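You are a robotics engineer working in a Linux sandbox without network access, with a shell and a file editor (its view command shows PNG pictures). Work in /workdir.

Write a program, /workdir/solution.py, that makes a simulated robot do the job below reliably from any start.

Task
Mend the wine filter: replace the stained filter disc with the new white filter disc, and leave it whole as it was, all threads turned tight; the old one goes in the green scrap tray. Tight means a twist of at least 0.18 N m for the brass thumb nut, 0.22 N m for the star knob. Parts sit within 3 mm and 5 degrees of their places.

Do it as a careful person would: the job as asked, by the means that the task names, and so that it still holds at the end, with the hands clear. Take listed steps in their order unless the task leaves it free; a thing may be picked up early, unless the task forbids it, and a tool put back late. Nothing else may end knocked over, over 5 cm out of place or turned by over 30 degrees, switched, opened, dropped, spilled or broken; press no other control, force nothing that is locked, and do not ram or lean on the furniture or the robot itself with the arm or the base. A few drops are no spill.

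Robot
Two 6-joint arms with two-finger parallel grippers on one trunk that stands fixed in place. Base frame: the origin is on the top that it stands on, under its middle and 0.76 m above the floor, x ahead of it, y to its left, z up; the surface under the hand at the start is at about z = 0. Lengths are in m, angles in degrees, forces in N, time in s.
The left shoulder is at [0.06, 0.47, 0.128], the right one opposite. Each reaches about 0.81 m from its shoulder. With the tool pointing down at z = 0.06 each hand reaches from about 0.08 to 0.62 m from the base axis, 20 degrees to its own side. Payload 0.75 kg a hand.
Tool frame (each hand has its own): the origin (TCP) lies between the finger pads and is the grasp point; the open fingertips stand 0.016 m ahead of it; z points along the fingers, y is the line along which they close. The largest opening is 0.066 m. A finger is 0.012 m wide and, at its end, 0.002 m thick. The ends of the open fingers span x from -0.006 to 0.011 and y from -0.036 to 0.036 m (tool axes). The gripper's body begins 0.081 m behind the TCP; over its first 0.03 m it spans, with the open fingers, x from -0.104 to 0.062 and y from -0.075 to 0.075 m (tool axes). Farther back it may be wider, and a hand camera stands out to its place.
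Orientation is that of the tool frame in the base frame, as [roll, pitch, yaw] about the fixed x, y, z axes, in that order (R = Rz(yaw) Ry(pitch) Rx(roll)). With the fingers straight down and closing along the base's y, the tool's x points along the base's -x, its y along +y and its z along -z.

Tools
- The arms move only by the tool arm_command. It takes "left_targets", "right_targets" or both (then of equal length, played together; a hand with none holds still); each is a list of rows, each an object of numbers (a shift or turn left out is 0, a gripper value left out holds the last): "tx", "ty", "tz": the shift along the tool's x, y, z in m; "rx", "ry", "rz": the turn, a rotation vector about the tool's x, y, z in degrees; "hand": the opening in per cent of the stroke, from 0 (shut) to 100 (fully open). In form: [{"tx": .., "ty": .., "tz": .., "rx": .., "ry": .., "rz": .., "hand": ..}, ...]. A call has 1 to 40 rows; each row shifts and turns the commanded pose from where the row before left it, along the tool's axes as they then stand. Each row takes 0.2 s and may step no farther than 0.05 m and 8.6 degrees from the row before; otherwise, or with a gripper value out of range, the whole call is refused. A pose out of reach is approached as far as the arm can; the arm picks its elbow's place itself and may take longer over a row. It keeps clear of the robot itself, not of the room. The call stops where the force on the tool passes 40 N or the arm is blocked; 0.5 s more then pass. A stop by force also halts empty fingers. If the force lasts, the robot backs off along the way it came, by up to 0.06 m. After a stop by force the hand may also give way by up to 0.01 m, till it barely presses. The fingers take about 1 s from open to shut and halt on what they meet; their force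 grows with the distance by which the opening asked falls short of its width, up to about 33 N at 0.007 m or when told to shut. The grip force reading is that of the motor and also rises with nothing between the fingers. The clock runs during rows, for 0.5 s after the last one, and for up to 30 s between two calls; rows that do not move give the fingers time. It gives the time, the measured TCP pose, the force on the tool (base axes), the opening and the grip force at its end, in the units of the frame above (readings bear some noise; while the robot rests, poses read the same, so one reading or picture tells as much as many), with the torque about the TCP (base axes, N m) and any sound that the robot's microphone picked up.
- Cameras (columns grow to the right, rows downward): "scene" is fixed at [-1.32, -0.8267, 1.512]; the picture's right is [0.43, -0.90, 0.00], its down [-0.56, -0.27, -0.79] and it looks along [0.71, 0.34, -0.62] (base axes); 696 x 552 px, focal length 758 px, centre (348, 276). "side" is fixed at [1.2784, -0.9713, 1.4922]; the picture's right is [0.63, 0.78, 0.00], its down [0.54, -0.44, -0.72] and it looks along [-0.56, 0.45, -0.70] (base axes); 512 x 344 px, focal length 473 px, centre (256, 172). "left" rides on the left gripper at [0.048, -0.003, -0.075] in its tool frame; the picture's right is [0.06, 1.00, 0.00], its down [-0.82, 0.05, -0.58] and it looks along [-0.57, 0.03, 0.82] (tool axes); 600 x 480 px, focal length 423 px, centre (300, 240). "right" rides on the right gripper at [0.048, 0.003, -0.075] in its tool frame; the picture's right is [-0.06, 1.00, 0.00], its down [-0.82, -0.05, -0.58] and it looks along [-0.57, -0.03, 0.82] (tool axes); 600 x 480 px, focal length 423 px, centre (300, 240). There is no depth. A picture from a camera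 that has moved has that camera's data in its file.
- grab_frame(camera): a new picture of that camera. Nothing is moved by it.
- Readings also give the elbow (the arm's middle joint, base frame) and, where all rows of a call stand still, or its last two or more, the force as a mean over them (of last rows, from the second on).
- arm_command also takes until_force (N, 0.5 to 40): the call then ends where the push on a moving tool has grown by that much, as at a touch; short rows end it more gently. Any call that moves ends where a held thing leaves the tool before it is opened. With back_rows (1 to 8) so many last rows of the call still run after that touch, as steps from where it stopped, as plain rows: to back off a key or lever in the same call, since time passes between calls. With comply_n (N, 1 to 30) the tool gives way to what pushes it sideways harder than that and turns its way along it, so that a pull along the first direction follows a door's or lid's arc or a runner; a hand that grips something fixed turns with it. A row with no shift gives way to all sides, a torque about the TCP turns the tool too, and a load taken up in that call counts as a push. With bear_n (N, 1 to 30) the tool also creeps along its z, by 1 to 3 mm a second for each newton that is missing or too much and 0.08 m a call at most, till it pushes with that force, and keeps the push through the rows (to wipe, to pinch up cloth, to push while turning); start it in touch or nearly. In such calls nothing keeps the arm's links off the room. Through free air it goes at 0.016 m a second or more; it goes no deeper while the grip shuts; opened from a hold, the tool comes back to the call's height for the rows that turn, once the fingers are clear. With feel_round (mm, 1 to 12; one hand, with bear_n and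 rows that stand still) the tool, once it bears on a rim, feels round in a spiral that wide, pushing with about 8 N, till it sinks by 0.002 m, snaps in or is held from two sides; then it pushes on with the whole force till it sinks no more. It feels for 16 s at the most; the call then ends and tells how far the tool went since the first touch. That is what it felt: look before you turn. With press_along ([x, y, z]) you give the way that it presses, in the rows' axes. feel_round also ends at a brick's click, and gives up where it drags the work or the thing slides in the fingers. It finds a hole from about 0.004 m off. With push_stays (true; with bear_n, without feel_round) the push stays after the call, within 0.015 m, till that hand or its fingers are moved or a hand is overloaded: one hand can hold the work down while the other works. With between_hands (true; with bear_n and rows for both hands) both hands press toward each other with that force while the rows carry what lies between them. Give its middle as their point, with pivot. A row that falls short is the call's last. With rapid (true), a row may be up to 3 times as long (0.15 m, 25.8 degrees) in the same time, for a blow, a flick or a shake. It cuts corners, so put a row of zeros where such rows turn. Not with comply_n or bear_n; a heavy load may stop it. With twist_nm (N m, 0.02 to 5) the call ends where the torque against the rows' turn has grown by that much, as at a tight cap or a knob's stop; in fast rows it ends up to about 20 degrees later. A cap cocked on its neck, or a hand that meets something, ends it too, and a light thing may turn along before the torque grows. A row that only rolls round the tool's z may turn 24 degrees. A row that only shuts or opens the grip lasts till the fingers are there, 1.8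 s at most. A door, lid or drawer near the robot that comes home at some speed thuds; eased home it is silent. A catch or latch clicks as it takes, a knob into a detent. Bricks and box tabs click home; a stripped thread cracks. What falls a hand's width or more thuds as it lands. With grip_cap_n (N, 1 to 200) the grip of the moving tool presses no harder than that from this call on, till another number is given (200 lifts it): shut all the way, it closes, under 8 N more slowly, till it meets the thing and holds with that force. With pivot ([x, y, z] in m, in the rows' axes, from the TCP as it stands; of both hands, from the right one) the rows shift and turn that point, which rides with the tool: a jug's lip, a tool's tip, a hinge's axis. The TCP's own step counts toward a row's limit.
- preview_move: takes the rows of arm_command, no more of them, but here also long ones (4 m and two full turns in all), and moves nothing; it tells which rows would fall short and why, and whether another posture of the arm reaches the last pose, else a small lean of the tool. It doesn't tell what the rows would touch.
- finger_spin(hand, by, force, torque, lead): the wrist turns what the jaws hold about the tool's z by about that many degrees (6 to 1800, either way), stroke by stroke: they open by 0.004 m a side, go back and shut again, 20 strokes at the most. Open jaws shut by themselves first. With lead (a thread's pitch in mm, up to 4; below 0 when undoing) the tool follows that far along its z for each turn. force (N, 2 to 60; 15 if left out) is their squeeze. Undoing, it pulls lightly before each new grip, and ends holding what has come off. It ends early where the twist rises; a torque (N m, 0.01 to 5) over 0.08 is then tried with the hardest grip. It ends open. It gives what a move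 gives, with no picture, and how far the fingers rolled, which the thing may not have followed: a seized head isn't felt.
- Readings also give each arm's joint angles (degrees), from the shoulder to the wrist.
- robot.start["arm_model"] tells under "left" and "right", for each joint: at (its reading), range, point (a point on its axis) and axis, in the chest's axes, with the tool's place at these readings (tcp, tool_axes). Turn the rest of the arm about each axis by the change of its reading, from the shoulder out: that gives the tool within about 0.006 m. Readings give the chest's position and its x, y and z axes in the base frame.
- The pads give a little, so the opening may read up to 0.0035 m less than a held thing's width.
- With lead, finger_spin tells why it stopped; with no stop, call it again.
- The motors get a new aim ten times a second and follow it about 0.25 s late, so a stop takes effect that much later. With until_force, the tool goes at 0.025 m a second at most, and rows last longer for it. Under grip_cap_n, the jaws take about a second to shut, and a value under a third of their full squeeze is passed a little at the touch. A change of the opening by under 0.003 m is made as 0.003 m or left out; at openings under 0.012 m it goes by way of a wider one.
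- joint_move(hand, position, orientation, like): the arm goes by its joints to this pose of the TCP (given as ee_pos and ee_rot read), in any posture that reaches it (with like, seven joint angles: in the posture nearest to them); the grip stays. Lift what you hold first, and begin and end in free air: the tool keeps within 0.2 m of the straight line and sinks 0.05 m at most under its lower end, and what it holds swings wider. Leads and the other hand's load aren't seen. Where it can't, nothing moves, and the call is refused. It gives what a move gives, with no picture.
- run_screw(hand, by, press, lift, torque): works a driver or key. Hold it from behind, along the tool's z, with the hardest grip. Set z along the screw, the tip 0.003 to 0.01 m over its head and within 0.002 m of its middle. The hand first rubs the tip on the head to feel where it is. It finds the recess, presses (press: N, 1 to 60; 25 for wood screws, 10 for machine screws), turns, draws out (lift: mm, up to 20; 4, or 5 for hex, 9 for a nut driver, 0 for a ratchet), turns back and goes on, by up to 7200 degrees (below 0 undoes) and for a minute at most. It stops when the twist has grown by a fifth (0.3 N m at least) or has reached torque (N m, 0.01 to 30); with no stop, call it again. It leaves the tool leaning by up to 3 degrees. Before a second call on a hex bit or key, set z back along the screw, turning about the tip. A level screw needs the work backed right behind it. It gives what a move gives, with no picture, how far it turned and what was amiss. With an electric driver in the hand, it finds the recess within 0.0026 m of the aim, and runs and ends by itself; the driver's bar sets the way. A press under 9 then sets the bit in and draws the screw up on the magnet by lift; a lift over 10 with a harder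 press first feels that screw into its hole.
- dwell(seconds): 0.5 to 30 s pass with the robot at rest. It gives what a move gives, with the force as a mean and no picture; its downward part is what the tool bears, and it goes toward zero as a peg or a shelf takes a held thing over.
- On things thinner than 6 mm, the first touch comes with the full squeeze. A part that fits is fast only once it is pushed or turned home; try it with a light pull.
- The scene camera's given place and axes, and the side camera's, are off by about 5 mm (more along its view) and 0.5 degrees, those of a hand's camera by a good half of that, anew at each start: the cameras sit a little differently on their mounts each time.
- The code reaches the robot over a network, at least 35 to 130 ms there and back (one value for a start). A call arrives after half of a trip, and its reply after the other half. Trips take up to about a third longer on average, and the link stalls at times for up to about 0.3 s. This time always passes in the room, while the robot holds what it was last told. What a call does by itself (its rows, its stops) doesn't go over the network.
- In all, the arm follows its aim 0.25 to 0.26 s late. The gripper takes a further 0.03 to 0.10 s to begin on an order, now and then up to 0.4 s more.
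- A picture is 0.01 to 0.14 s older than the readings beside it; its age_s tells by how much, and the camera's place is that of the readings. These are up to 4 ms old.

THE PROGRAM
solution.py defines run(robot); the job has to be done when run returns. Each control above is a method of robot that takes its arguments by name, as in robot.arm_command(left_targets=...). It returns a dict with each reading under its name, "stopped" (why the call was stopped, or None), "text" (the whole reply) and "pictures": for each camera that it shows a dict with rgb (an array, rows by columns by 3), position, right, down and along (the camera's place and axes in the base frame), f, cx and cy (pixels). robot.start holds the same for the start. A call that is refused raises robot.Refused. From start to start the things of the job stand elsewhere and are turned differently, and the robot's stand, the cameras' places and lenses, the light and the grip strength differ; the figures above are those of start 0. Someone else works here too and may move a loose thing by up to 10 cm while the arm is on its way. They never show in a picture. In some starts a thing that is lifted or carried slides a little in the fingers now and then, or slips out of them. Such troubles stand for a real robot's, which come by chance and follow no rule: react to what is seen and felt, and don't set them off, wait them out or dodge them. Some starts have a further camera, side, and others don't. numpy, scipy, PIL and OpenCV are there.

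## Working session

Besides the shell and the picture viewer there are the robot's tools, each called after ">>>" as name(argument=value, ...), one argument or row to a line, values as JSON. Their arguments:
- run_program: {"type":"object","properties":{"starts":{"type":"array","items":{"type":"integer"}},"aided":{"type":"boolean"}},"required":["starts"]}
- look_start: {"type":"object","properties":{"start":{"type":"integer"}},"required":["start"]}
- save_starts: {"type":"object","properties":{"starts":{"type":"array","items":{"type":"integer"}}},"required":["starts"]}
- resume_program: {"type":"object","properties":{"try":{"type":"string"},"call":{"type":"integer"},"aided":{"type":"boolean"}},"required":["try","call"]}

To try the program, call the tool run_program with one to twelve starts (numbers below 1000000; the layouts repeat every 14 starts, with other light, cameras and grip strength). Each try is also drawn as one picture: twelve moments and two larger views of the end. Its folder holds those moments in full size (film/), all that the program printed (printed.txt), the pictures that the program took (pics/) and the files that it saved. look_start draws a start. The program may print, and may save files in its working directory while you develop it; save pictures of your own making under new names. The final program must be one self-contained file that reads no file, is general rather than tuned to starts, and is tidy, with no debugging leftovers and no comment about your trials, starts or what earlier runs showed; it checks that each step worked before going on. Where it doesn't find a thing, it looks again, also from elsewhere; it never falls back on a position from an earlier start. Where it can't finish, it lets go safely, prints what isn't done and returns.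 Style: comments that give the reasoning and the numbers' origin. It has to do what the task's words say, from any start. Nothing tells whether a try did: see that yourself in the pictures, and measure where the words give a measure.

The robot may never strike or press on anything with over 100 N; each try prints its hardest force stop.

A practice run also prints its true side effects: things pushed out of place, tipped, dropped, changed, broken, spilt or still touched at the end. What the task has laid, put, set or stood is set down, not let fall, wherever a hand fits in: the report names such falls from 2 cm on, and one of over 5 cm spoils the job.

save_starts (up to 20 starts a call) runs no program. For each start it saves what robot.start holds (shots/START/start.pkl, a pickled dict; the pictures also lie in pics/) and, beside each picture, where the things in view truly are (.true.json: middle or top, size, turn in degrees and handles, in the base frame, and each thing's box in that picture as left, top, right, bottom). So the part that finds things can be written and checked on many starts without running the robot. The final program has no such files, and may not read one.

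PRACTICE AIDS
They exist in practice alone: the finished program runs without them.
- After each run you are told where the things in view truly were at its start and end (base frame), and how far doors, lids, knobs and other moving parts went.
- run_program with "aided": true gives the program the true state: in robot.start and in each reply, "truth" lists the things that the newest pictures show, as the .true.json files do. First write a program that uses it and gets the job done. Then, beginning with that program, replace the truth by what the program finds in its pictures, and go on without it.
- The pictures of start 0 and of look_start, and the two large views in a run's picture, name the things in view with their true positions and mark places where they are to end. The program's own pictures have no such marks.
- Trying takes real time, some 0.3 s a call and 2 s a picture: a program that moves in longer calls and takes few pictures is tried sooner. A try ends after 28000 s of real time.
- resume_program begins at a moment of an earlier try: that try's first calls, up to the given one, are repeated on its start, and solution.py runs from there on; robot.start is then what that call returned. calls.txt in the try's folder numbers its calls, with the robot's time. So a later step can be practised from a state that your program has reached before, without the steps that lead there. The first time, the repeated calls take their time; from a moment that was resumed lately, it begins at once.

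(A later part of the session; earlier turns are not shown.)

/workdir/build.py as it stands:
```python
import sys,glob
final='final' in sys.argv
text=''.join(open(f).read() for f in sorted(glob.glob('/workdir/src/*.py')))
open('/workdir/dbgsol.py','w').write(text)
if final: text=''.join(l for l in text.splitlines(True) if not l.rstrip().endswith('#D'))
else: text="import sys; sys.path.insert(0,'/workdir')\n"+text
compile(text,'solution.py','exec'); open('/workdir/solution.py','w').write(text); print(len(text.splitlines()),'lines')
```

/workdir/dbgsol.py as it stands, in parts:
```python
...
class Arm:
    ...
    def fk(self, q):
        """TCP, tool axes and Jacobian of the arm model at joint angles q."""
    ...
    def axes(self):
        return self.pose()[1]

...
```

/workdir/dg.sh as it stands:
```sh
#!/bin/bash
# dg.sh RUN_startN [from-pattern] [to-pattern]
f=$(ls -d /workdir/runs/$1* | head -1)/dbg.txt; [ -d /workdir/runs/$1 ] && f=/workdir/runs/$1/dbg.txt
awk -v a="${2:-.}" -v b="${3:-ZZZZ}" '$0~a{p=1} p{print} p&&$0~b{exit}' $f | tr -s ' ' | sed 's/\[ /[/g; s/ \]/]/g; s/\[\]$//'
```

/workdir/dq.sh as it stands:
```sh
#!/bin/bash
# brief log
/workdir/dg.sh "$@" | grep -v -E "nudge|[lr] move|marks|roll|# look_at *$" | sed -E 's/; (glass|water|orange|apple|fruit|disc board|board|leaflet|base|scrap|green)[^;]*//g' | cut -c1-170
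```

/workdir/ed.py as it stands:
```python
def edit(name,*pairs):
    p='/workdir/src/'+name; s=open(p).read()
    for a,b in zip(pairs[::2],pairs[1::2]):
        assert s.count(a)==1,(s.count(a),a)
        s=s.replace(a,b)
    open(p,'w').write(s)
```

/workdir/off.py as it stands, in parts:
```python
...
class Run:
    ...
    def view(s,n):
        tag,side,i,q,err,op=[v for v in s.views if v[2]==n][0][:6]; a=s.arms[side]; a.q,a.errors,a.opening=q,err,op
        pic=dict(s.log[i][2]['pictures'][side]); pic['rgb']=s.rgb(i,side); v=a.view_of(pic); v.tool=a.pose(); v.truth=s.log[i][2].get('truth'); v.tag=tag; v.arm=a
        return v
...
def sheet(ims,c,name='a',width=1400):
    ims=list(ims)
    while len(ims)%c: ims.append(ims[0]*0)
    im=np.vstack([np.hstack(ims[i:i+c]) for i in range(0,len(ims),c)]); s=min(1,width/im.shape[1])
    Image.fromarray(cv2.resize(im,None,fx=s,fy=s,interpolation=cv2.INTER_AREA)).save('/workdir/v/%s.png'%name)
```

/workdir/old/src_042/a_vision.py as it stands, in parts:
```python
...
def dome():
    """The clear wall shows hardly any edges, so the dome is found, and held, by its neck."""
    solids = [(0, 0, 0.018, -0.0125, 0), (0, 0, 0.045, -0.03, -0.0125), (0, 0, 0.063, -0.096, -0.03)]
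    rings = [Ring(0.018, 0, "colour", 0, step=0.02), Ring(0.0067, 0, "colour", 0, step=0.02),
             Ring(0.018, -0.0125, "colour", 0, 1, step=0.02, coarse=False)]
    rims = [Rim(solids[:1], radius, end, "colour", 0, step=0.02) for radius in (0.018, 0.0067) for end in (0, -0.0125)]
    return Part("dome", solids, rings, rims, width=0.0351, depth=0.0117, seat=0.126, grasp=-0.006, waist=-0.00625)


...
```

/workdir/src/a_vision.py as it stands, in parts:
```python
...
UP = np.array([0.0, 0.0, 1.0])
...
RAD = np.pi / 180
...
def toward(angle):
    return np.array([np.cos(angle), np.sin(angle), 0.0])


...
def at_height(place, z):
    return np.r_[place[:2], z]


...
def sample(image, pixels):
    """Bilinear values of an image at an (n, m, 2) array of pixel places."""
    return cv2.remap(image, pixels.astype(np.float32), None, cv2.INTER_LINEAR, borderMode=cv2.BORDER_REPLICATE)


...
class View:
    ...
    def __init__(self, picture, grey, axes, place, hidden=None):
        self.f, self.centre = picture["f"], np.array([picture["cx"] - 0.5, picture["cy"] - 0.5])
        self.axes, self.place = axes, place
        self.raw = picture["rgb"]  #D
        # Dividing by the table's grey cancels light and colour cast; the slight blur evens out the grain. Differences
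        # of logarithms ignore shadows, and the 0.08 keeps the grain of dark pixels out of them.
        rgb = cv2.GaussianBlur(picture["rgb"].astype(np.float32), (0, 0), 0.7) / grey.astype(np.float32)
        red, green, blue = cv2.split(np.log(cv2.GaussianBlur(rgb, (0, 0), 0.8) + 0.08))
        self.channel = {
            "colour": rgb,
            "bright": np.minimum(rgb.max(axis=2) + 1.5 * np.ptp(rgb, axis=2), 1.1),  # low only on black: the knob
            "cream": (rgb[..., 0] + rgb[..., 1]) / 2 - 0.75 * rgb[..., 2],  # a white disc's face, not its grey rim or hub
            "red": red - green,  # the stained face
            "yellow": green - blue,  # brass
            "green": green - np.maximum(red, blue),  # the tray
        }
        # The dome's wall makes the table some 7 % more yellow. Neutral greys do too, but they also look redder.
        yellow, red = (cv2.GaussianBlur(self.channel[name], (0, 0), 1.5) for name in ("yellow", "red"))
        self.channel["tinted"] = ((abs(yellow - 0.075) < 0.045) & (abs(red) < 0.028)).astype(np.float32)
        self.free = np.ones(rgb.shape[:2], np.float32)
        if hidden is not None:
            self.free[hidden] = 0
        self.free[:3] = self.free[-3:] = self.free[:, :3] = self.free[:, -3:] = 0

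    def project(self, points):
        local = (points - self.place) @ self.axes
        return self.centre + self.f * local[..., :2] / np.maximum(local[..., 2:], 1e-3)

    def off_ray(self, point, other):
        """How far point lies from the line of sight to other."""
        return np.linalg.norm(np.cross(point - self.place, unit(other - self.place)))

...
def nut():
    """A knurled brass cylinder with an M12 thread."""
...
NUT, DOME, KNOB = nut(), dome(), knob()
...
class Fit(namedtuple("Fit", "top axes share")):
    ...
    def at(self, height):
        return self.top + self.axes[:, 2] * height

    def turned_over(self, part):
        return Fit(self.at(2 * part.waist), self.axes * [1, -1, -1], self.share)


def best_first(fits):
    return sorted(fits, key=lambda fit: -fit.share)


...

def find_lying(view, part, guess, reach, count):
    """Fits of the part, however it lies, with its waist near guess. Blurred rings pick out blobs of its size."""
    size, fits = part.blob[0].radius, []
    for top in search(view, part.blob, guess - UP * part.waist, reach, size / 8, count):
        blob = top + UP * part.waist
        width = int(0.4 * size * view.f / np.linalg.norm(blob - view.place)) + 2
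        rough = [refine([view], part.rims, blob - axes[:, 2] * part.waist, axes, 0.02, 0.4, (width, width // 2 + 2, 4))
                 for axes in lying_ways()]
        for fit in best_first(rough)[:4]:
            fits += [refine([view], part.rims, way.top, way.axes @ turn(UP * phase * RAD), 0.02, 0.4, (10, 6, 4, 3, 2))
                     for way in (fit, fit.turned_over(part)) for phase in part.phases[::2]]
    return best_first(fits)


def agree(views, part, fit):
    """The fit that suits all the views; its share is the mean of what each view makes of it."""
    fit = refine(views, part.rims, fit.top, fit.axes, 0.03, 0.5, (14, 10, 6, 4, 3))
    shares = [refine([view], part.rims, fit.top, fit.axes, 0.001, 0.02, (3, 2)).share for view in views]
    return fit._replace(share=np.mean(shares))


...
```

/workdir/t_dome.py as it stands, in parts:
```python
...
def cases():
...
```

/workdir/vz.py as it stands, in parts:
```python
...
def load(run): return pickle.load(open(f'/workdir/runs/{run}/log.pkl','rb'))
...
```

```bash
cd /workdir && cp -r src old/src_domebody && cp old/src_042/a_vision.py src/a_vision.py && python3 - <<'E'
from ed import edit
edit('a_vision.py','''            "green": green - np.maximum(red, blue),  # the tray
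        }
''','''            "green": green - np.maximum(red, blue),  # the tray
        }
        # The dome's wall makes the table some 7 % more yellow. Neutral greys do too, but they also look redder.
        yellow, red = (cv2.GaussianBlur(self.channel[name], (0, 0), 1.5) for name in ("yellow", "red"))
        self.channel["tinted"] = ((abs(yellow - 0.075) < 0.045) & (abs(red) < 0.028)).astype(np.float32)
''')
E
python3 build.py && cat > t_dome3.py <<'E'
from t_dome import *
def tint(view,fit):
    hull=cv2.convexHull(np.round(view.project(fit.top+DOME.hull[36:]@fit.axes.T)).astype(np.int32))
    inside=cv2.fillConvexPoly(np.zeros(view.free.shape,np.float32),hull,1)
    area=cv2.contourArea(hull); inside*=view.free
    return (inside*view.channel['tinted']).sum()/max(inside.sum(),area/2,1)
if __name__=='__main__':
  ims=[]
  for R,s,txt,have,T in cases():
    seeks=[int(m) for m in re.findall(r'^(\d+) \d+ SEEK dome',txt,re.M)]
    for k in seeks[:2]:
        wide=[n for n in have if k<n<k+60 and n in T and R.arms['left'].fk(have[n][3])[0][2]>.29][:3]
        for n in wide:
            v=R.view(n); c=np.array(T[n]['centre']); mid=v.tool[0]-v.tool[1][:,0]*.12
            fits=[f for z in (.02,.11) for f in find_lying(v,DOME,at_height(mid,z),.25,6)]
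            fits=[f for f in fits if f.share>.5]
            rows=sorted({(round(float(tint(v,f)),2),round(float(f.share),1),round(v.off_ray(c,f.at(-.048))*1e3)//5*5) for f in fits},reverse=True)
            print(s,n,'t',T[n]['tilt'],(c*1e3).round(),v.project(c).round(),rows[:4])
            ims.append(cv2.resize(np.where(v.channel['tinted'][...,None]>0,v.raw*[1,.6,1],v.raw).astype(np.uint8),(300,240)))
  sheet(ims[:30],6,width=1500)
E
python3 t_dome3.py
```

```text
1482 lines
42 179 t 0 [142.  44.  78.] [293. 172.] [(0.63, 0.6, 185), (0.58, 0.5, 180), (0.57, 0.5, 195), (0.56, 0.5, 195)]
42 199 t 0 [142.  44.  78.] [301. 174.] [(0.59, 0.8, 45), (0.57, 0.8, 45), (0.53, 0.6, 15), (0.52, 0.6, 20)]
42 242 t 0 [142.  44.  78.] [298. 187.] [(0.52, 0.9, 30), (0.51, 0.9, 30), (0.51, 0.8, 30), (0.51, 0.7, 25)]
42 264 t 0 [142.  44.  78.] [300. 247.] [(0.63, 0.5, 170), (0.6, 0.6, 180), (0.59, 0.6, 180), (0.59, 0.6, 165)]
43 195 t 19 [233.   5.  96.] [306. 213.] [(0.33, 0.9, 15), (0.23, 0.9, 20), (0.21, 0.8, 85), (0.2, 0.8, 85)]
43 214 t 19 [233.   5.  96.] [335. 179.] [(0.35, 0.5, 0), (0.34, 0.6, 30), (0.34, 0.6, 20), (0.34, 0.6, 5)]
43 240 t 19 [233.   5.  96.] [421. 116.] [(0.41, 0.9, 10), (0.4, 0.9, 10), (0.38, 0.6, 10), (0.34, 0.8, 15)]
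43 240 t 19 [233.   5.  96.] [421. 116.] [(0.41, 0.9, 10), (0.4, 0.9, 10), (0.38, 0.6, 10), (0.34, 0.8, 15)]
43 261 t 19 [233.   5.  96.] [369. 296.] [(0.31, 0.8, 25), (0.31, 0.7, 25), (0.29, 0.7, 25), (0.29, 0.6, 20)]
43 282 t 19 [233.   5.  96.] [468. 342.] [(0.31, 0.8, 0), (0.14, 0.8, 55), (0.02, 0.8, 200), (0.01, 0.8, 225)]
45 203 t 0 [135. 117.  48.] [303. 164.] [(0.49, 0.8, 25), (0.48, 0.8, 25), (0.47, 0.8, 25), (0.42, 0.8, 25)]
45 751 t 0 [100. 126.  48.] [295. 201.] [(0.52, 0.7, 15), (0.5, 0.5, 10), (0.46, 0.7, 25), (0.44, 0.7, 25)]
46 187 t 0 [-111.  335.   48.] [ -78. -398.] [(0.19, 0.5, 420), (0.16, 0.6, 420), (0.15, 0.6, 420), (0.13, 0.6, 420)]
46 206 t 0 [-111.  335.   48.] [ -6. 269.] [(0.19, 0.7, 475), (0.15, 0.8, 450), (0.14, 0.7, 450), (0.12, 0.6, 490)]
46 228 t 0 [-111.  335.   48.] [ -49. -317.] [(0.18, 0.6, 380), (0.17, 0.6, 380), (0.11, 0.6, 380), (0.08, 0.6, 380)]
46 849 t 0 [ 86. 256.  48.] [301.  60.] [(0.84, 0.8, 0), (0.76, 0.8, 10), (0.43, 0.8, 15), (0.4, 0.8, 25)]
47 841 t 0 [ 92. 174.  48.] [270. 127.] [(0.78, 0.9, 15), (0.77, 0.9, 15), (0.76, 0.9, 20), (0.75, 0.9, 20)]
48 169 t 21 [156.  48.  97.] [211. 161.] [(0.64, 0.6, 180), (0.63, 0.6, 175), (0.61, 0.6, 175), (0.6, 0.7, 180)]
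48 188 t 21 [156.  48.  97.] [262. 248.] [(0.42, 0.6, 35), (0.41, 0.9, 15), (0.38, 0.6, 35), (0.37, 0.6, 40)]
48 201 t 21 [156.  48.  97.] [316. 251.] [(0.52, 0.5, 160), (0.51, 0.5, 160), (0.47, 0.9, 5), (0.47, 0.6, 10)]
48 907 t 90 [513. 109.  63.] [637. 224.] [(0.6, 0.6, 340), (0.58, 0.6, 340), (0.52, 0.5, 300), (0.45, 0.8, 340)]
48 926 t 90 [513. 109.  63.] [ 570. -488.] [(0.26, 0.5, 315), (0.25, 0.7, 325), (0.25, 0.6, 325), (0.24, 0.7, 325)]
48 947 t 90 [513. 109.  63.] [680. 254.] [(0.44, 0.6, 295), (0.44, 0.5, 295), (0.42, 0.6, 295), (0.4, 0.6, 375)]
49 220 t 0 [ 27. 130.  48.] [215. 183.] [(0.85, 0.6, 30), (0.84, 0.7, 30), (0.71, 0.6, 30), (0.71, 0.6, 25)]
49 240 t 0 [ 27. 130.  48.] [233.  88.] [(0.79, 0.5, 15), (0.74, 0.9, 15), (0.73, 0.9, 15), (0.73, 0.8, 15)]
50 188 t 89 [67. 61. 63.] [254. 254.] [(0.87, 0.5, 10), (0.79, 0.6, 20), (0.74, 0.7, 25), (0.73, 0.7, 30)]
50 207 t 89 [69. 60. 63.] [153. 146.] [(0.99, 0.9, 10), (0.63, 0.7, 30), (0.62, 0.7, 35), (0.55, 0.7, 40)]
50 227 t 89 [69. 60. 63.] [401. 220.] [(0.8, 0.6, 35), (0.79, 0.7, 35), (0.75, 0.5, 35), (0.74, 0.5, 40)]
53 807 t 162 [51. 99. 51.] [144.  52.] [(0.8, 0.8, 5), (0.79, 0.8, 10), (0.7, 0.8, 5), (0.68, 0.8, 5)]
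53 826 t 162 [51. 99. 51.] [186. 246.] [(0.88, 0.6, 5), (0.87, 0.9, 40), (0.86, 0.9, 40), (0.76, 0.5, 20)]
53 844 t 162 [51. 99. 51.] [216. 157.] [(0.8, 0.8, 10), (0.8, 0.8, 0), (0.69, 0.8, 0), (0.65, 0.8, 5)]
53 844 t 162 [51. 99. 51.] [216. 157.] [(0.8, 0.8, 10), (0.8, 0.8, 0), (0.69, 0.8, 0), (0.65, 0.8, 5)]
```

View /workdir/v/a.png

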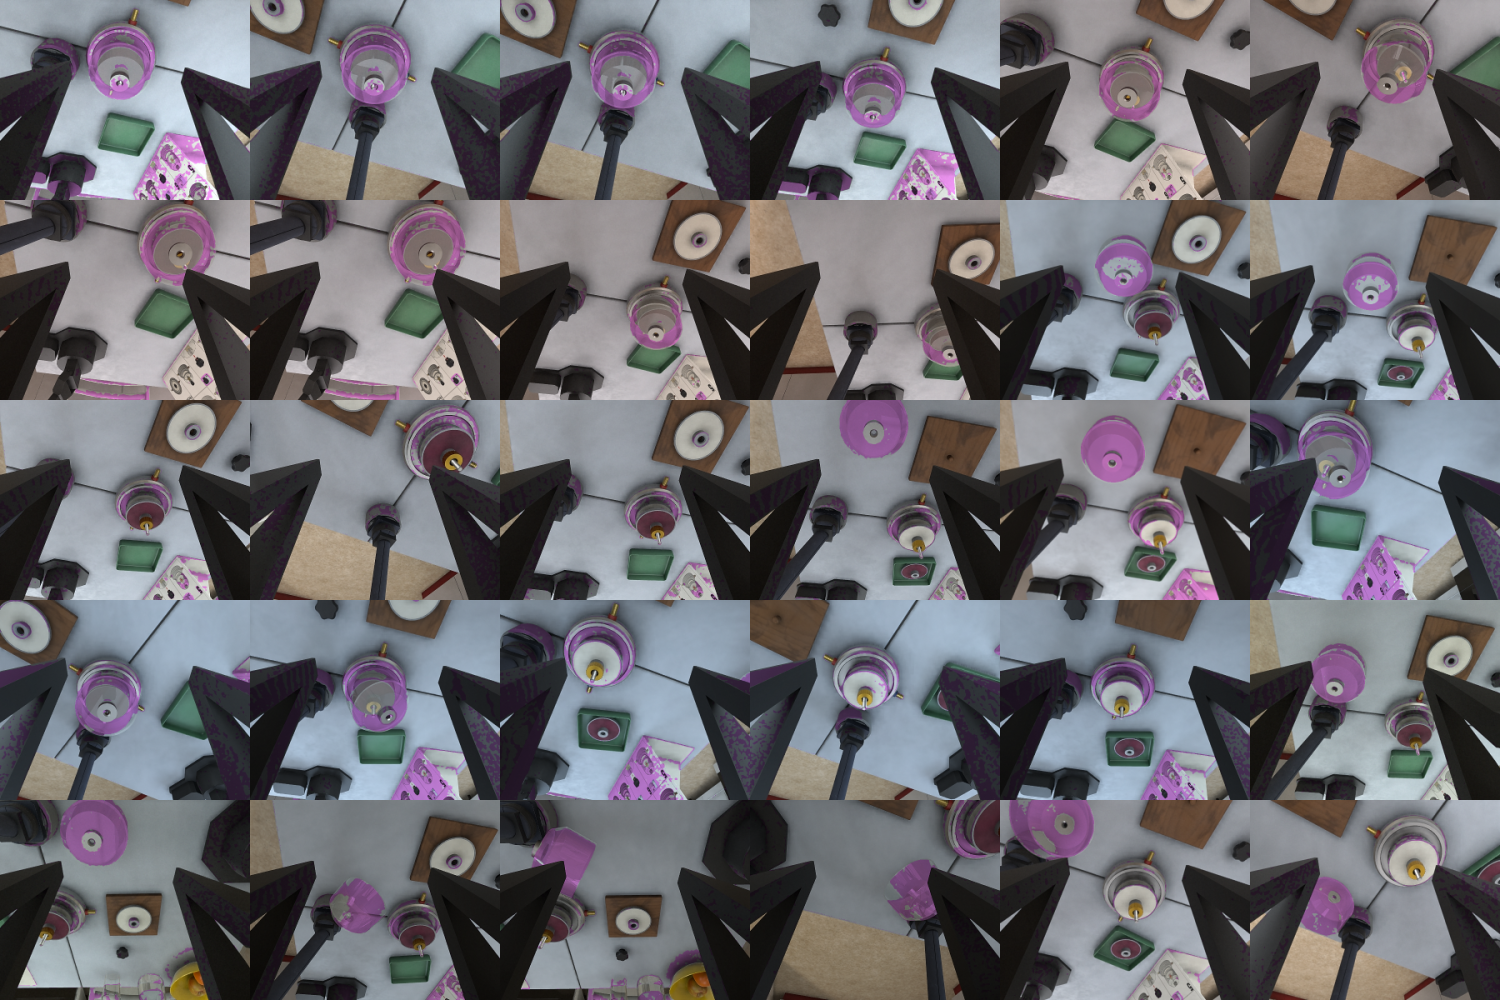

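```bash
cd /workdir && python3 - <<'E'
from ed import edit
edit('a_vision.py','''    """The clear wall shows hardly any edges, so the dome is found, and held, by its neck."""''',
'''    """The clear wall shows hardly any edges, so the dome is found, and held, by its neck; see also weigh()."""''',
'''def find_lying(view, part, guess, reach, count):''','''WALL = np.array([0.055 * toward(angle * RAD) - UP * depth for angle in range(0, 360, 15) for depth in (0.04, 0.065, 0.09)])


def weigh(views, part, fit):
    """The dome's neck looks alike from both ends, and much like a hub or the nut. So its fit counts only as far as the
    pixels just inside its wall are tinted: most of them are on the table, a third to a half on the filter."""
    if part is not DOME:
        return fit
    tints = []
    for view in views:
        pixels = view.project(fit.top + WALL @ fit.axes.T)[None]
        free = sample(view.free, pixels)
        tints.append((sample(view.channel["tinted"], pixels) * free).sum() / max(free.sum(), len(WALL) / 2))
    return fit._replace(share=fit.share * np.sqrt(min(np.mean(tints) / 0.7, 1)))


def find_lying(view, part, guess, reach, count):''',
'''                     for way in (fit, fit.turned_over(part)) for phase in part.phases[::2]]
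    return best_first(fits)''','''                     for way in (fit, fit.turned_over(part)) for phase in part.phases[::2]]
    return best_first(weigh([view], part, fit) for fit in fits)''',
'''    return fit._replace(share=np.mean(shares))''','''    return weigh(views, part, fit._replace(share=np.mean(shares)))''')
E
python3 build.py; cat > t_dome3.py <<'E'
from t_dome import *
rng=np.random.default_rng(0)
for R,s,txt,have,T in cases():
    seeks=[int(m) for m in re.findall(r'^(\d+) \d+ SEEK dome',txt,re.M)]
    if 'w' in sys.argv[1]:
      for k in seeks[:2]:
        wide=[n for n in have if k<n<k+60 and n in T and R.arms['left'].fk(have[n][3])[0][2]>.29][:3]
        for n in wide:
            v=R.view(n); c=np.array(T[n]['centre']); mid=v.tool[0]-v.tool[1][:,0]*.12
            fits=best_first([f for z in (.02,.11) for f in find_lying(v,DOME,at_height(mid,z),.25,6)])
            print(s,n,'t',T[n]['tilt'],v.project(c).round(),[(round(float(f.share),2),round(v.off_ray(c,f.at(-.048))*1e3)) for f in fits[:3]])
    if 'i' in sys.argv[1]:
      done=0
      for k in [int(m) for m in re.findall(r'^(\d+) \d+ +inspect dome',txt,re.M)]:
        ns=[n for n in sorted(have) if n<=k][-3:]
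        if not all(n in T for n in ns): continue
        views=[R.view(n) for n in ns]; c=np.array(T[ns[-1]]['centre'])
        if max(np.abs(v.project(c)-[300,240]).max() for v in views)>200 or done>=2: continue
        done+=1; t0=time.time(); point=c+rng.normal(0,.015,3); part=DOME
        fits=[agree(views,part,fit) for view in views for fit in find_lying(view,part,point,0.09,4)[:3]]
        fits+=[agree(views,part,fit.turned_over(part)) for fit in best_first(fits)[:2]]
        fits=best_first(fits)
        print(s,k,'t',T[ns[-1]]['tilt'],'%.0fs'%(time.time()-t0),[(round(np.linalg.norm(f.at(-.048)-c)*1e3),round(f.tilt/RAD),round(float(f.share),2)) for f in fits[:6]])
E
(python3 t_dome3.py w > /tmp/w.txt &  python3 t_dome3.py i > /tmp/i.txt; wait); cat /tmp/w.txt /tmp/i.txt
```

```text
1498 lines
42 179 t 0 [293. 172.] [(0.61, 182), (0.57, 198), (0.56, 188)]
42 199 t 0 [301. 174.] [(0.75, 46), (0.71, 47), (0.6, 35)]
42 242 t 0 [298. 187.] [(0.82, 32), (0.79, 32), (0.79, 33)]
42 264 t 0 [300. 247.] [(0.93, 4), (0.9, 4), (0.66, 35)]
43 195 t 19 [306. 213.] [(0.69, 17), (0.64, 17), (0.64, 17)]
43 214 t 19 [335. 179.] [(0.47, 18), (0.46, 73), (0.46, 73)]
43 240 t 19 [421. 116.] [(0.91, 12), (0.88, 14), (0.87, 14)]
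43 240 t 19 [421. 116.] [(0.91, 12), (0.88, 14), (0.87, 14)]
43 261 t 19 [369. 296.] [(0.47, 28), (0.46, 28), (0.42, 28)]
43 282 t 19 [468. 342.] [(0.69, 4), (0.69, 4), (0.68, 4)]
45 203 t 0 [303. 164.] [(0.65, 26), (0.61, 26), (0.6, 26)]
45 751 t 0 [295. 201.] [(0.65, 19), (0.6, 28), (0.6, 28)]
46 187 t 0 [ -78. -398.] [(0.32, 424), (0.3, 424), (0.28, 391)]
46 206 t 0 [ -6. 269.] [(0.42, 454), (0.39, 477), (0.35, 454)]
46 228 t 0 [ -49. -317.] [(0.41, 382), (0.4, 382), (0.38, 381)]
46 849 t 0 [301.  60.] [(0.81, 3), (0.8, 3), (0.79, 3)]
47 841 t 0 [270. 127.] [(0.87, 18), (0.86, 19), (0.86, 20)]
48 169 t 21 [211. 161.] [(0.58, 157), (0.58, 183), (0.58, 182)]
48 188 t 21 [262. 248.] [(0.63, 18), (0.62, 18), (0.61, 18)]
48 201 t 21 [316. 251.] [(0.87, 6), (0.63, 43), (0.61, 70)]
48 907 t 90 [637. 224.] [(0.56, 344), (0.51, 340), (0.51, 341)]
48 926 t 90 [ 570. -488.] [(0.48, 326), (0.46, 333), (0.45, 332)]
48 947 t 90 [680. 254.] [(0.53, 378), (0.49, 378), (0.49, 380)]
49 220 t 0 [215. 183.] [(0.66, 31), (0.65, 31), (0.62, 30)]
49 240 t 0 [233.  88.] [(0.87, 16), (0.86, 16), (0.86, 16)]
50 188 t 89 [254. 254.] [(0.75, 30), (0.68, 28), (0.67, 33)]
50 207 t 89 [153. 146.] [(0.85, 13), (0.85, 13), (0.65, 31)]
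50 227 t 89 [401. 220.] [(0.69, 37), (0.65, 37), (0.59, 59)]
53 807 t 162 [144.  52.] [(0.79, 11), (0.78, 11), (0.78, 11)]
53 826 t 162 [186. 246.] [(0.89, 43), (0.88, 44), (0.58, 9)]
53 844 t 162 [216. 157.] [(0.85, 4), (0.84, 4), (0.81, 5)]
53 844 t 162 [216. 157.] [(0.85, 4), (0.84, 4), (0.81, 5)]
42 188 t 0 2s [(4, 0, 0.87), (83, 179, 0.44), (77, 52, 0.31), (40, 87, 0.26), (21, 15, 0.25), (66, 84, 0.22)]
42 240 t 0 3s [(4, 0, 0.84), (4, 0, 0.82), (4, 0, 0.82), (4, 0, 0.82), (4, 0, 0.8), (26, 37, 0.5)]
43 223 t 19 3s [(65, 122, 0.31), (28, 103, 0.24), (103, 36, 0.23), (24, 129, 0.22), (23, 129, 0.21), (33, 94, 0.15)]
43 269 t 19 2s [(9, 21, 0.88), (7, 18, 0.85), (7, 18, 0.85), (7, 18, 0.84), (7, 18, 0.83), (7, 18, 0.82)]
45 211 t 0 2s [(7, 0, 0.88), (7, 0, 0.88), (7, 0, 0.85), (85, 180, 0.41), (85, 180, 0.4), (38, 139, 0.19)]
45 769 t 0 2s [(6, 0, 0.85), (6, 0, 0.82), (85, 180, 0.45), (85, 180, 0.41), (85, 180, 0.41), (52, 52, 0.28)]
46 248 t 0 2s [(5, 0, 0.73), (5, 0, 0.73), (48, 74, 0.36), (84, 180, 0.34), (84, 180, 0.33), (44, 51, 0.26)]
46 865 t 0 2s [(32, 56, 0.26), (39, 80, 0.25), (41, 82, 0.25), (73, 26, 0.23), (75, 19, 0.22), (19, 75, 0.22)]
47 849 t 0 2s [(73, 43, 0.36), (28, 64, 0.34), (83, 44, 0.34), (168, 55, 0.29), (23, 71, 0.26), (43, 69, 0.21)]
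48 209 t 21 3s [(6, 22, 0.95), (6, 22, 0.95), (6, 21, 0.94), (6, 21, 0.94), (6, 22, 0.93), (6, 21, 0.93)]
48 997 t 90 3s [(117, 134, 0.4), (76, 86, 0.35), (76, 85, 0.34), (103, 46, 0.33), (102, 44, 0.32), (106, 87, 0.32)]
49 249 t 0 1s [(20, 73, 0.35), (20, 73, 0.34), (21, 73, 0.32), (18, 70, 0.3), (19, 72, 0.29), (75, 29, 0.28)]
50 196 t 89 3s [(10, 85, 0.42), (46, 59, 0.4), (10, 85, 0.4), (34, 44, 0.38), (41, 32, 0.37), (146, 36, 0.32)]
50 204 t 89 3s [(52, 46, 0.62), (55, 46, 0.61), (35, 44, 0.6), (25, 124, 0.46), (41, 74, 0.43), (93, 91, 0.37)]
53 824 t 162 2s [(6, 163, 0.69), (6, 162, 0.68), (79, 18, 0.55), (79, 17, 0.54), (80, 29, 0.47), (78, 44, 0.46)]
53 835 t 162 2s [(79, 21, 0.7), (82, 23, 0.59), (20, 160, 0.58), (39, 110, 0.54), (108, 51, 0.5), (125, 52, 0.42)]
```

```bash
cd /workdir && grep -n -E "CHAOS|inspect|STAND|AGAIN|FAILED|candidate|blocked|OFF" runs/042_start44/dbg.txt | cut -c1-200 | head -24; echo; grep -n -E "CHAOS|inspect|STAND|AGAIN|FAILED|candidate|grip plan" runs/042_start52/dbg.txt | cut -c1-200 | tail -14;  grep -E "# " runs/042_start52/dbg.txt | grep -o -E "(carafe|glass|knob) \([^;]*" | uniq | tail -8
```

```text
80:57 76   blocked at [248.3  -5.  149.3]
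92:69 94   blocked at [248.2  -4.7 148.5]
105:82 114   blocked at [248.1  -5.4 149.4]
119:96 134   blocked at [248.1  -6.2 150.1]
131:108 152   blocked at [248.   -5.7 152.6]
145:122 173   blocked at [248.3  -5.3 152.2]
159:136 194 OFF after 7
161:137 196 CHAOS star knob put_down 2 16 [289.1  38.  171.2]
162:137 196 AGAIN the star knob was dropped
169:144 204   candidate [247.8  -6.7 151.4] 176 0.68
178:152 218   inspect star knob [([247.7, -5.9, 147.0], 2, 0.68), ([247.7, -5.9, 147.1], 2, 0.68), ([247.7, -5.9, 147.0], 2, 0.68)]
179:152 218 STAND UP star knob [247.9  -5.5 160.5] 2
198:167 236 AGAIN the left hand met something
202:169 238 AGAIN the left hand met something
206:171 240 AGAIN the left hand met something
210:173 243 AGAIN the left hand met something
214:175 245 AGAIN the left hand met something
215:175 245 FAILED the star knob couldn't be brought to its place

229:196 306   inspect star knob []
230:196 306   candidate [321.  105.   99.3] 51 0.58
240:205 321   inspect star knob []
247:211 333   candidate [228.2 135.7 100.9] 69 0.65
256:219 347   inspect star knob []
261:223 354   candidate [636.  225.9  16. ] 60 0.78
270:231 369   inspect star knob []
275:235 376   candidate [632.8 227.6  17.3] 43 0.84
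284:243 388   inspect star knob []
289:247 396   candidate [591.1 242.7  53. ] 52 0.59
298:255 410   inspect star knob []
307:263 431   candidate [701.7 258.6  93.3] 63 0.56
316:271 445   inspect star knob []
323:277 462 FAILED the star knob can't be found
carafe (640, 382, 112) t34 y-168.0
carafe (617, 319, 105) t0 y-164.0
carafe (640, 382, 112) t35 y-169.0
carafe (616, 318, 105) t0 y-164.0
carafe (635, 376, 113) t32 y-169.0
carafe (616, 317, 105) t0 y-164.0
carafe (636, 379, 112) t34 y-169.0
carafe (615, 316, 105) t0 y-164.0
```

```bash
cd /workdir && python3 - <<'E'
import json,glob
for s in range(14):
    f=glob.glob('shots/%d/pics/*scene.true.json'%s) or glob.glob('shots/%d/**/*scene*true.json'%s,recursive=True)
    d=json.load(open(f[0])); d=d if isinstance(d,list) else d.get('things',d)
    F=[t for t in d if 'base' in t['name']][0]; c0=F.get('centre') or F.get('middle')
    print(s,[round(x*1e3) for x in c0[:2]],'; '.join('%s %s %s'%(t['name'][:7],[round((a-b)*1e3) for a,b in zip((t.get('centre') or t.get('top'))[:2],c0)],[round(x*1e3) for x in t.get('size',[])]) for t in d if not any(k in t['name'] for k in ('disc','dome','nut','knob','base','rod','tray')))[:330])
    if s>=5: break
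E
```

```text
0 [145, 43] wine fi [305, -423] [420, 193, 265]; glass [320, 184] [68, 65, 90]; water c [365, 285] [104, 101, 211]; orange [275, 470] [74, 74, 70]; fruit b [310, 460] [230, 219, 72]; apple [347, 461] [72, 70, 66]
1 [245, -7] glass [358, 157] [68, 65, 90]; water c [365, 285] [104, 101, 211]
2 [245, -7] glass [353, 136] [68, 65, 90]; water c [365, 285] [104, 101, 211]
3 [245, -7] wine fi [308, -389] [420, 193, 265]; glass [339, 141] [68, 65, 90]; water c [365, 285] [104, 101, 211]
4 [245, -7] glass [352, 137] [68, 65, 90]; water c [365, 285] [104, 101, 211]
5 [245, -7] glass [346, 132] [68, 65, 90]; water c [365, 285] [104, 101, 211]
```

```bash
cd /workdir && python3 - <<'E'
import pickle,numpy as np,collections
for s in (42,43,50,53):
    log=pickle.load(open('runs/042_start%d/log.pkl'%s,'rb')); n=0; last=None
    for i,(name,kw,r) in enumerate(log):
        if 'would meet' in r.get('text',''):
            n+=1
            if last!=i-1 and n<12: print(s,i,len(kw.get('left_targets',[])),r['stopped'],np.round(log[i-1][2]['left_ee_pos'],2),'->',np.round(r['left_ee_pos'],2),np.round(r['left_ee_rot']), [l[:230] for l in r['text'].split('\n') if 'would meet' in l] if n==1 and s==50 else '')
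            last=i
    print(s,n)
E
```

```text
Traceback (most recent call last):
  File "<stdin>", line 7, in <module>
KeyError: 'left_ee_pos'
```

```bash
cd /workdir && python3 - <<'E'
import pickle,numpy as np,collections
for s in (42,43,50,53):
    log=pickle.load(open('runs/042_start%d/log.pkl'%s,'rb')); n=0; last=-9; pos=None
    for i,(name,kw,r) in enumerate(log):
        if 'would meet' in r.get('text',''):
            n+=1
            if last<i-2 and n<14: print(s,i,len(kw.get('left_targets',[])),r['stopped'],np.round(pos,2),'->',np.round(r['left_ee_pos'],2),np.round(r['left_ee_rot']), [l[:330] for l in r['text'].split('\n') if 'would meet' in l] if n==1 and s==50 else '')
            last=i
        pos=r.get('left_ee_pos',pos)
    print(s,n)
E
```

```text
42 209 9 None [-0.17  0.04  0.24] -> [-0.17  0.04  0.24] [ 179.   -2. -180.] 
42 220 5 None [-0.1   0.06  0.24] -> [-0.1   0.06  0.24] [-178.   -2.  133.] 
42 238 10 None [-0.1   0.12  0.2 ] -> [-0.1   0.12  0.2 ] [-180.   -1.  122.] 
42 17
43 228 5 None [ 0.08 -0.05  0.23] -> [ 0.03 -0.04  0.21] [174.  -0.  90.] 
43 237 2 None [ 0.03 -0.04  0.21] -> [ 0.03 -0.04  0.21] [173.   0.  90.] 
43 7
50 241 8 None [-0.01  0.15  0.2 ] -> [-0.15  0.09  0.2 ] [-178.    3.  146.] ["left hand out of reach, approached as far as the arm can: row 6 (row 6: the arm would meet the robot's body; short by 0.017 m and 2.0 degrees)"]
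50 244 5 None [-0.15  0.09  0.2 ] -> [-0.17  0.01  0.21] [-176.    0. -159.] 
50 258 8 None [-0.16  0.02  0.23] -> [-0.16  0.02  0.23] [-176.    1. -166.] 
50 40
53 828 16 None [0.29 0.1  0.32] -> [-0.04  0.09  0.25] [-179.    0.  165.] 
53 831 6 None [-0.04  0.09  0.25] -> [-0.06  0.07  0.26] [-178.   -2. -144.] 
53 840 2 None [-0.06  0.07  0.26] -> [-0.06  0.07  0.26] [-178.   -2. -144.] 
53 8
```

```bash
cd /workdir && grep -h "EVENT" runs/040_*/dbg.txt runs/042_*/dbg.txt | grep -v "would meet" | sed -E 's/^[0-9]+ [0-9]+ //; s/[0-9.]+/N/g' | cut -c1-170 | sort | uniq -c | sort -rn | head -20; grep -h "out of reach" runs/040_*/dbg.txt | cut -c1-260 | head -5
```

```text
     24 EVENT ['heard: thud']
     11 EVENT ['stops so far: N, the hardest at N N']
      6 EVENT ['stops so far: N, the hardest at N N', 'stopped in row N (left hand): the force on the tool passed its limit at N N (the readings are from after the stop); the com
      5 EVENT ['stopped in row N (left hand): the held thing left the tool; the commanded pose is now the measured one']
```

```bash
cd /workdir && ./dq.sh 042_start48 | grep -n -E "CHAOS stained" ; ./dq.sh 042_start48 | awk '/CHAOS stained/{f=1} f' | grep -v -E "^[0-9]+ [0-9]+ +(#|find|tray)" | head -32
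```

```text
183:436 588 CHAOS stained disc put_down 12 15 [220.6 -179.8 103.3]
436 588 CHAOS stained disc put_down 12 15 [220.6 -179.8 103.3]
436 588 AGAIN the stained disc was dropped
440 593 SEEK stained disc
442 595 candidate [218.3 -175.3 2.3] 0 0.96
450 608 inspect stained disc [([220.4, -175.5, 13.5], 0, 0.76), ([220.5, -175.5, 13.5], 0, 0.73), ([220.5, -175.4, 13.4], 0, 0.73)]
450 608 STAND UP stained disc [220.5 -175.4 27.5] 0
450 608 grip plan [221.7 -172.7 28.5] 4 0 cost 0.04
455 617 last look [0. -3.4 0.6] 0.01
465 626 blocked at [222.3 -171.6 32.8]
465 626 AGAIN the stained disc wasn't gripped
469 631 SEEK stained disc
471 633 candidate [218.3 -175.4 4.5] 1 0.96
479 646 inspect stained disc [([221.0, -175.2, 13.7], 1, 0.69), ([221.0, -175.2, 13.7], 1, 0.69), ([221.0, -175.2, 13.7], 1, 0.69)]
479 646 STAND UP stained disc [221.2 -175.2 27.7] 1
479 646 grip plan [219.7 -172.5 28.7] 56 0 cost 0.09
484 654 last look [-0.9 -3.3 1.3] 0.09
495 665 blocked at [220.2 -171.1 32.8]
495 665 AGAIN the stained disc wasn't gripped
499 669 SEEK stained disc
502 673 candidate [219.5 -174.3 2.4] 0 0.97
510 687 inspect stained disc [([221.4, -174.7, 13.2], 1, 0.69), ([221.4, -174.8, 13.3], 1, 0.69), ([221.4, -174.6, 13.2], 1, 0.69)]
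510 687 STAND UP stained disc [221.5 -174.6 27.2] 1
510 687 grip plan [218.6 -173.7 28.2] 101 0 cost 0.13
514 694 last look [-0.8 -3.3 2.8] 0.48
526 705 blocked at [218.8 -175.4 32.7]
534 713 ready [0.1 -1.3 -1.7]
535 714 grip 0.0292 [218.1 -176.2 35.]
539 719 PUT stained disc [217.4 -181. 2.2]
541 722 held stained disc [4.1 -0. 3.8] slid [1.3 -1.4 1.1] [-0.1 -0.] share 0.96 0.0292
546 726 blocked at [214.4 -177.9 35.1]
546 726 down at [0.7 1.1 1.]
560 746 SEATED lower disc [0.7 -0.3 -0.8]
```

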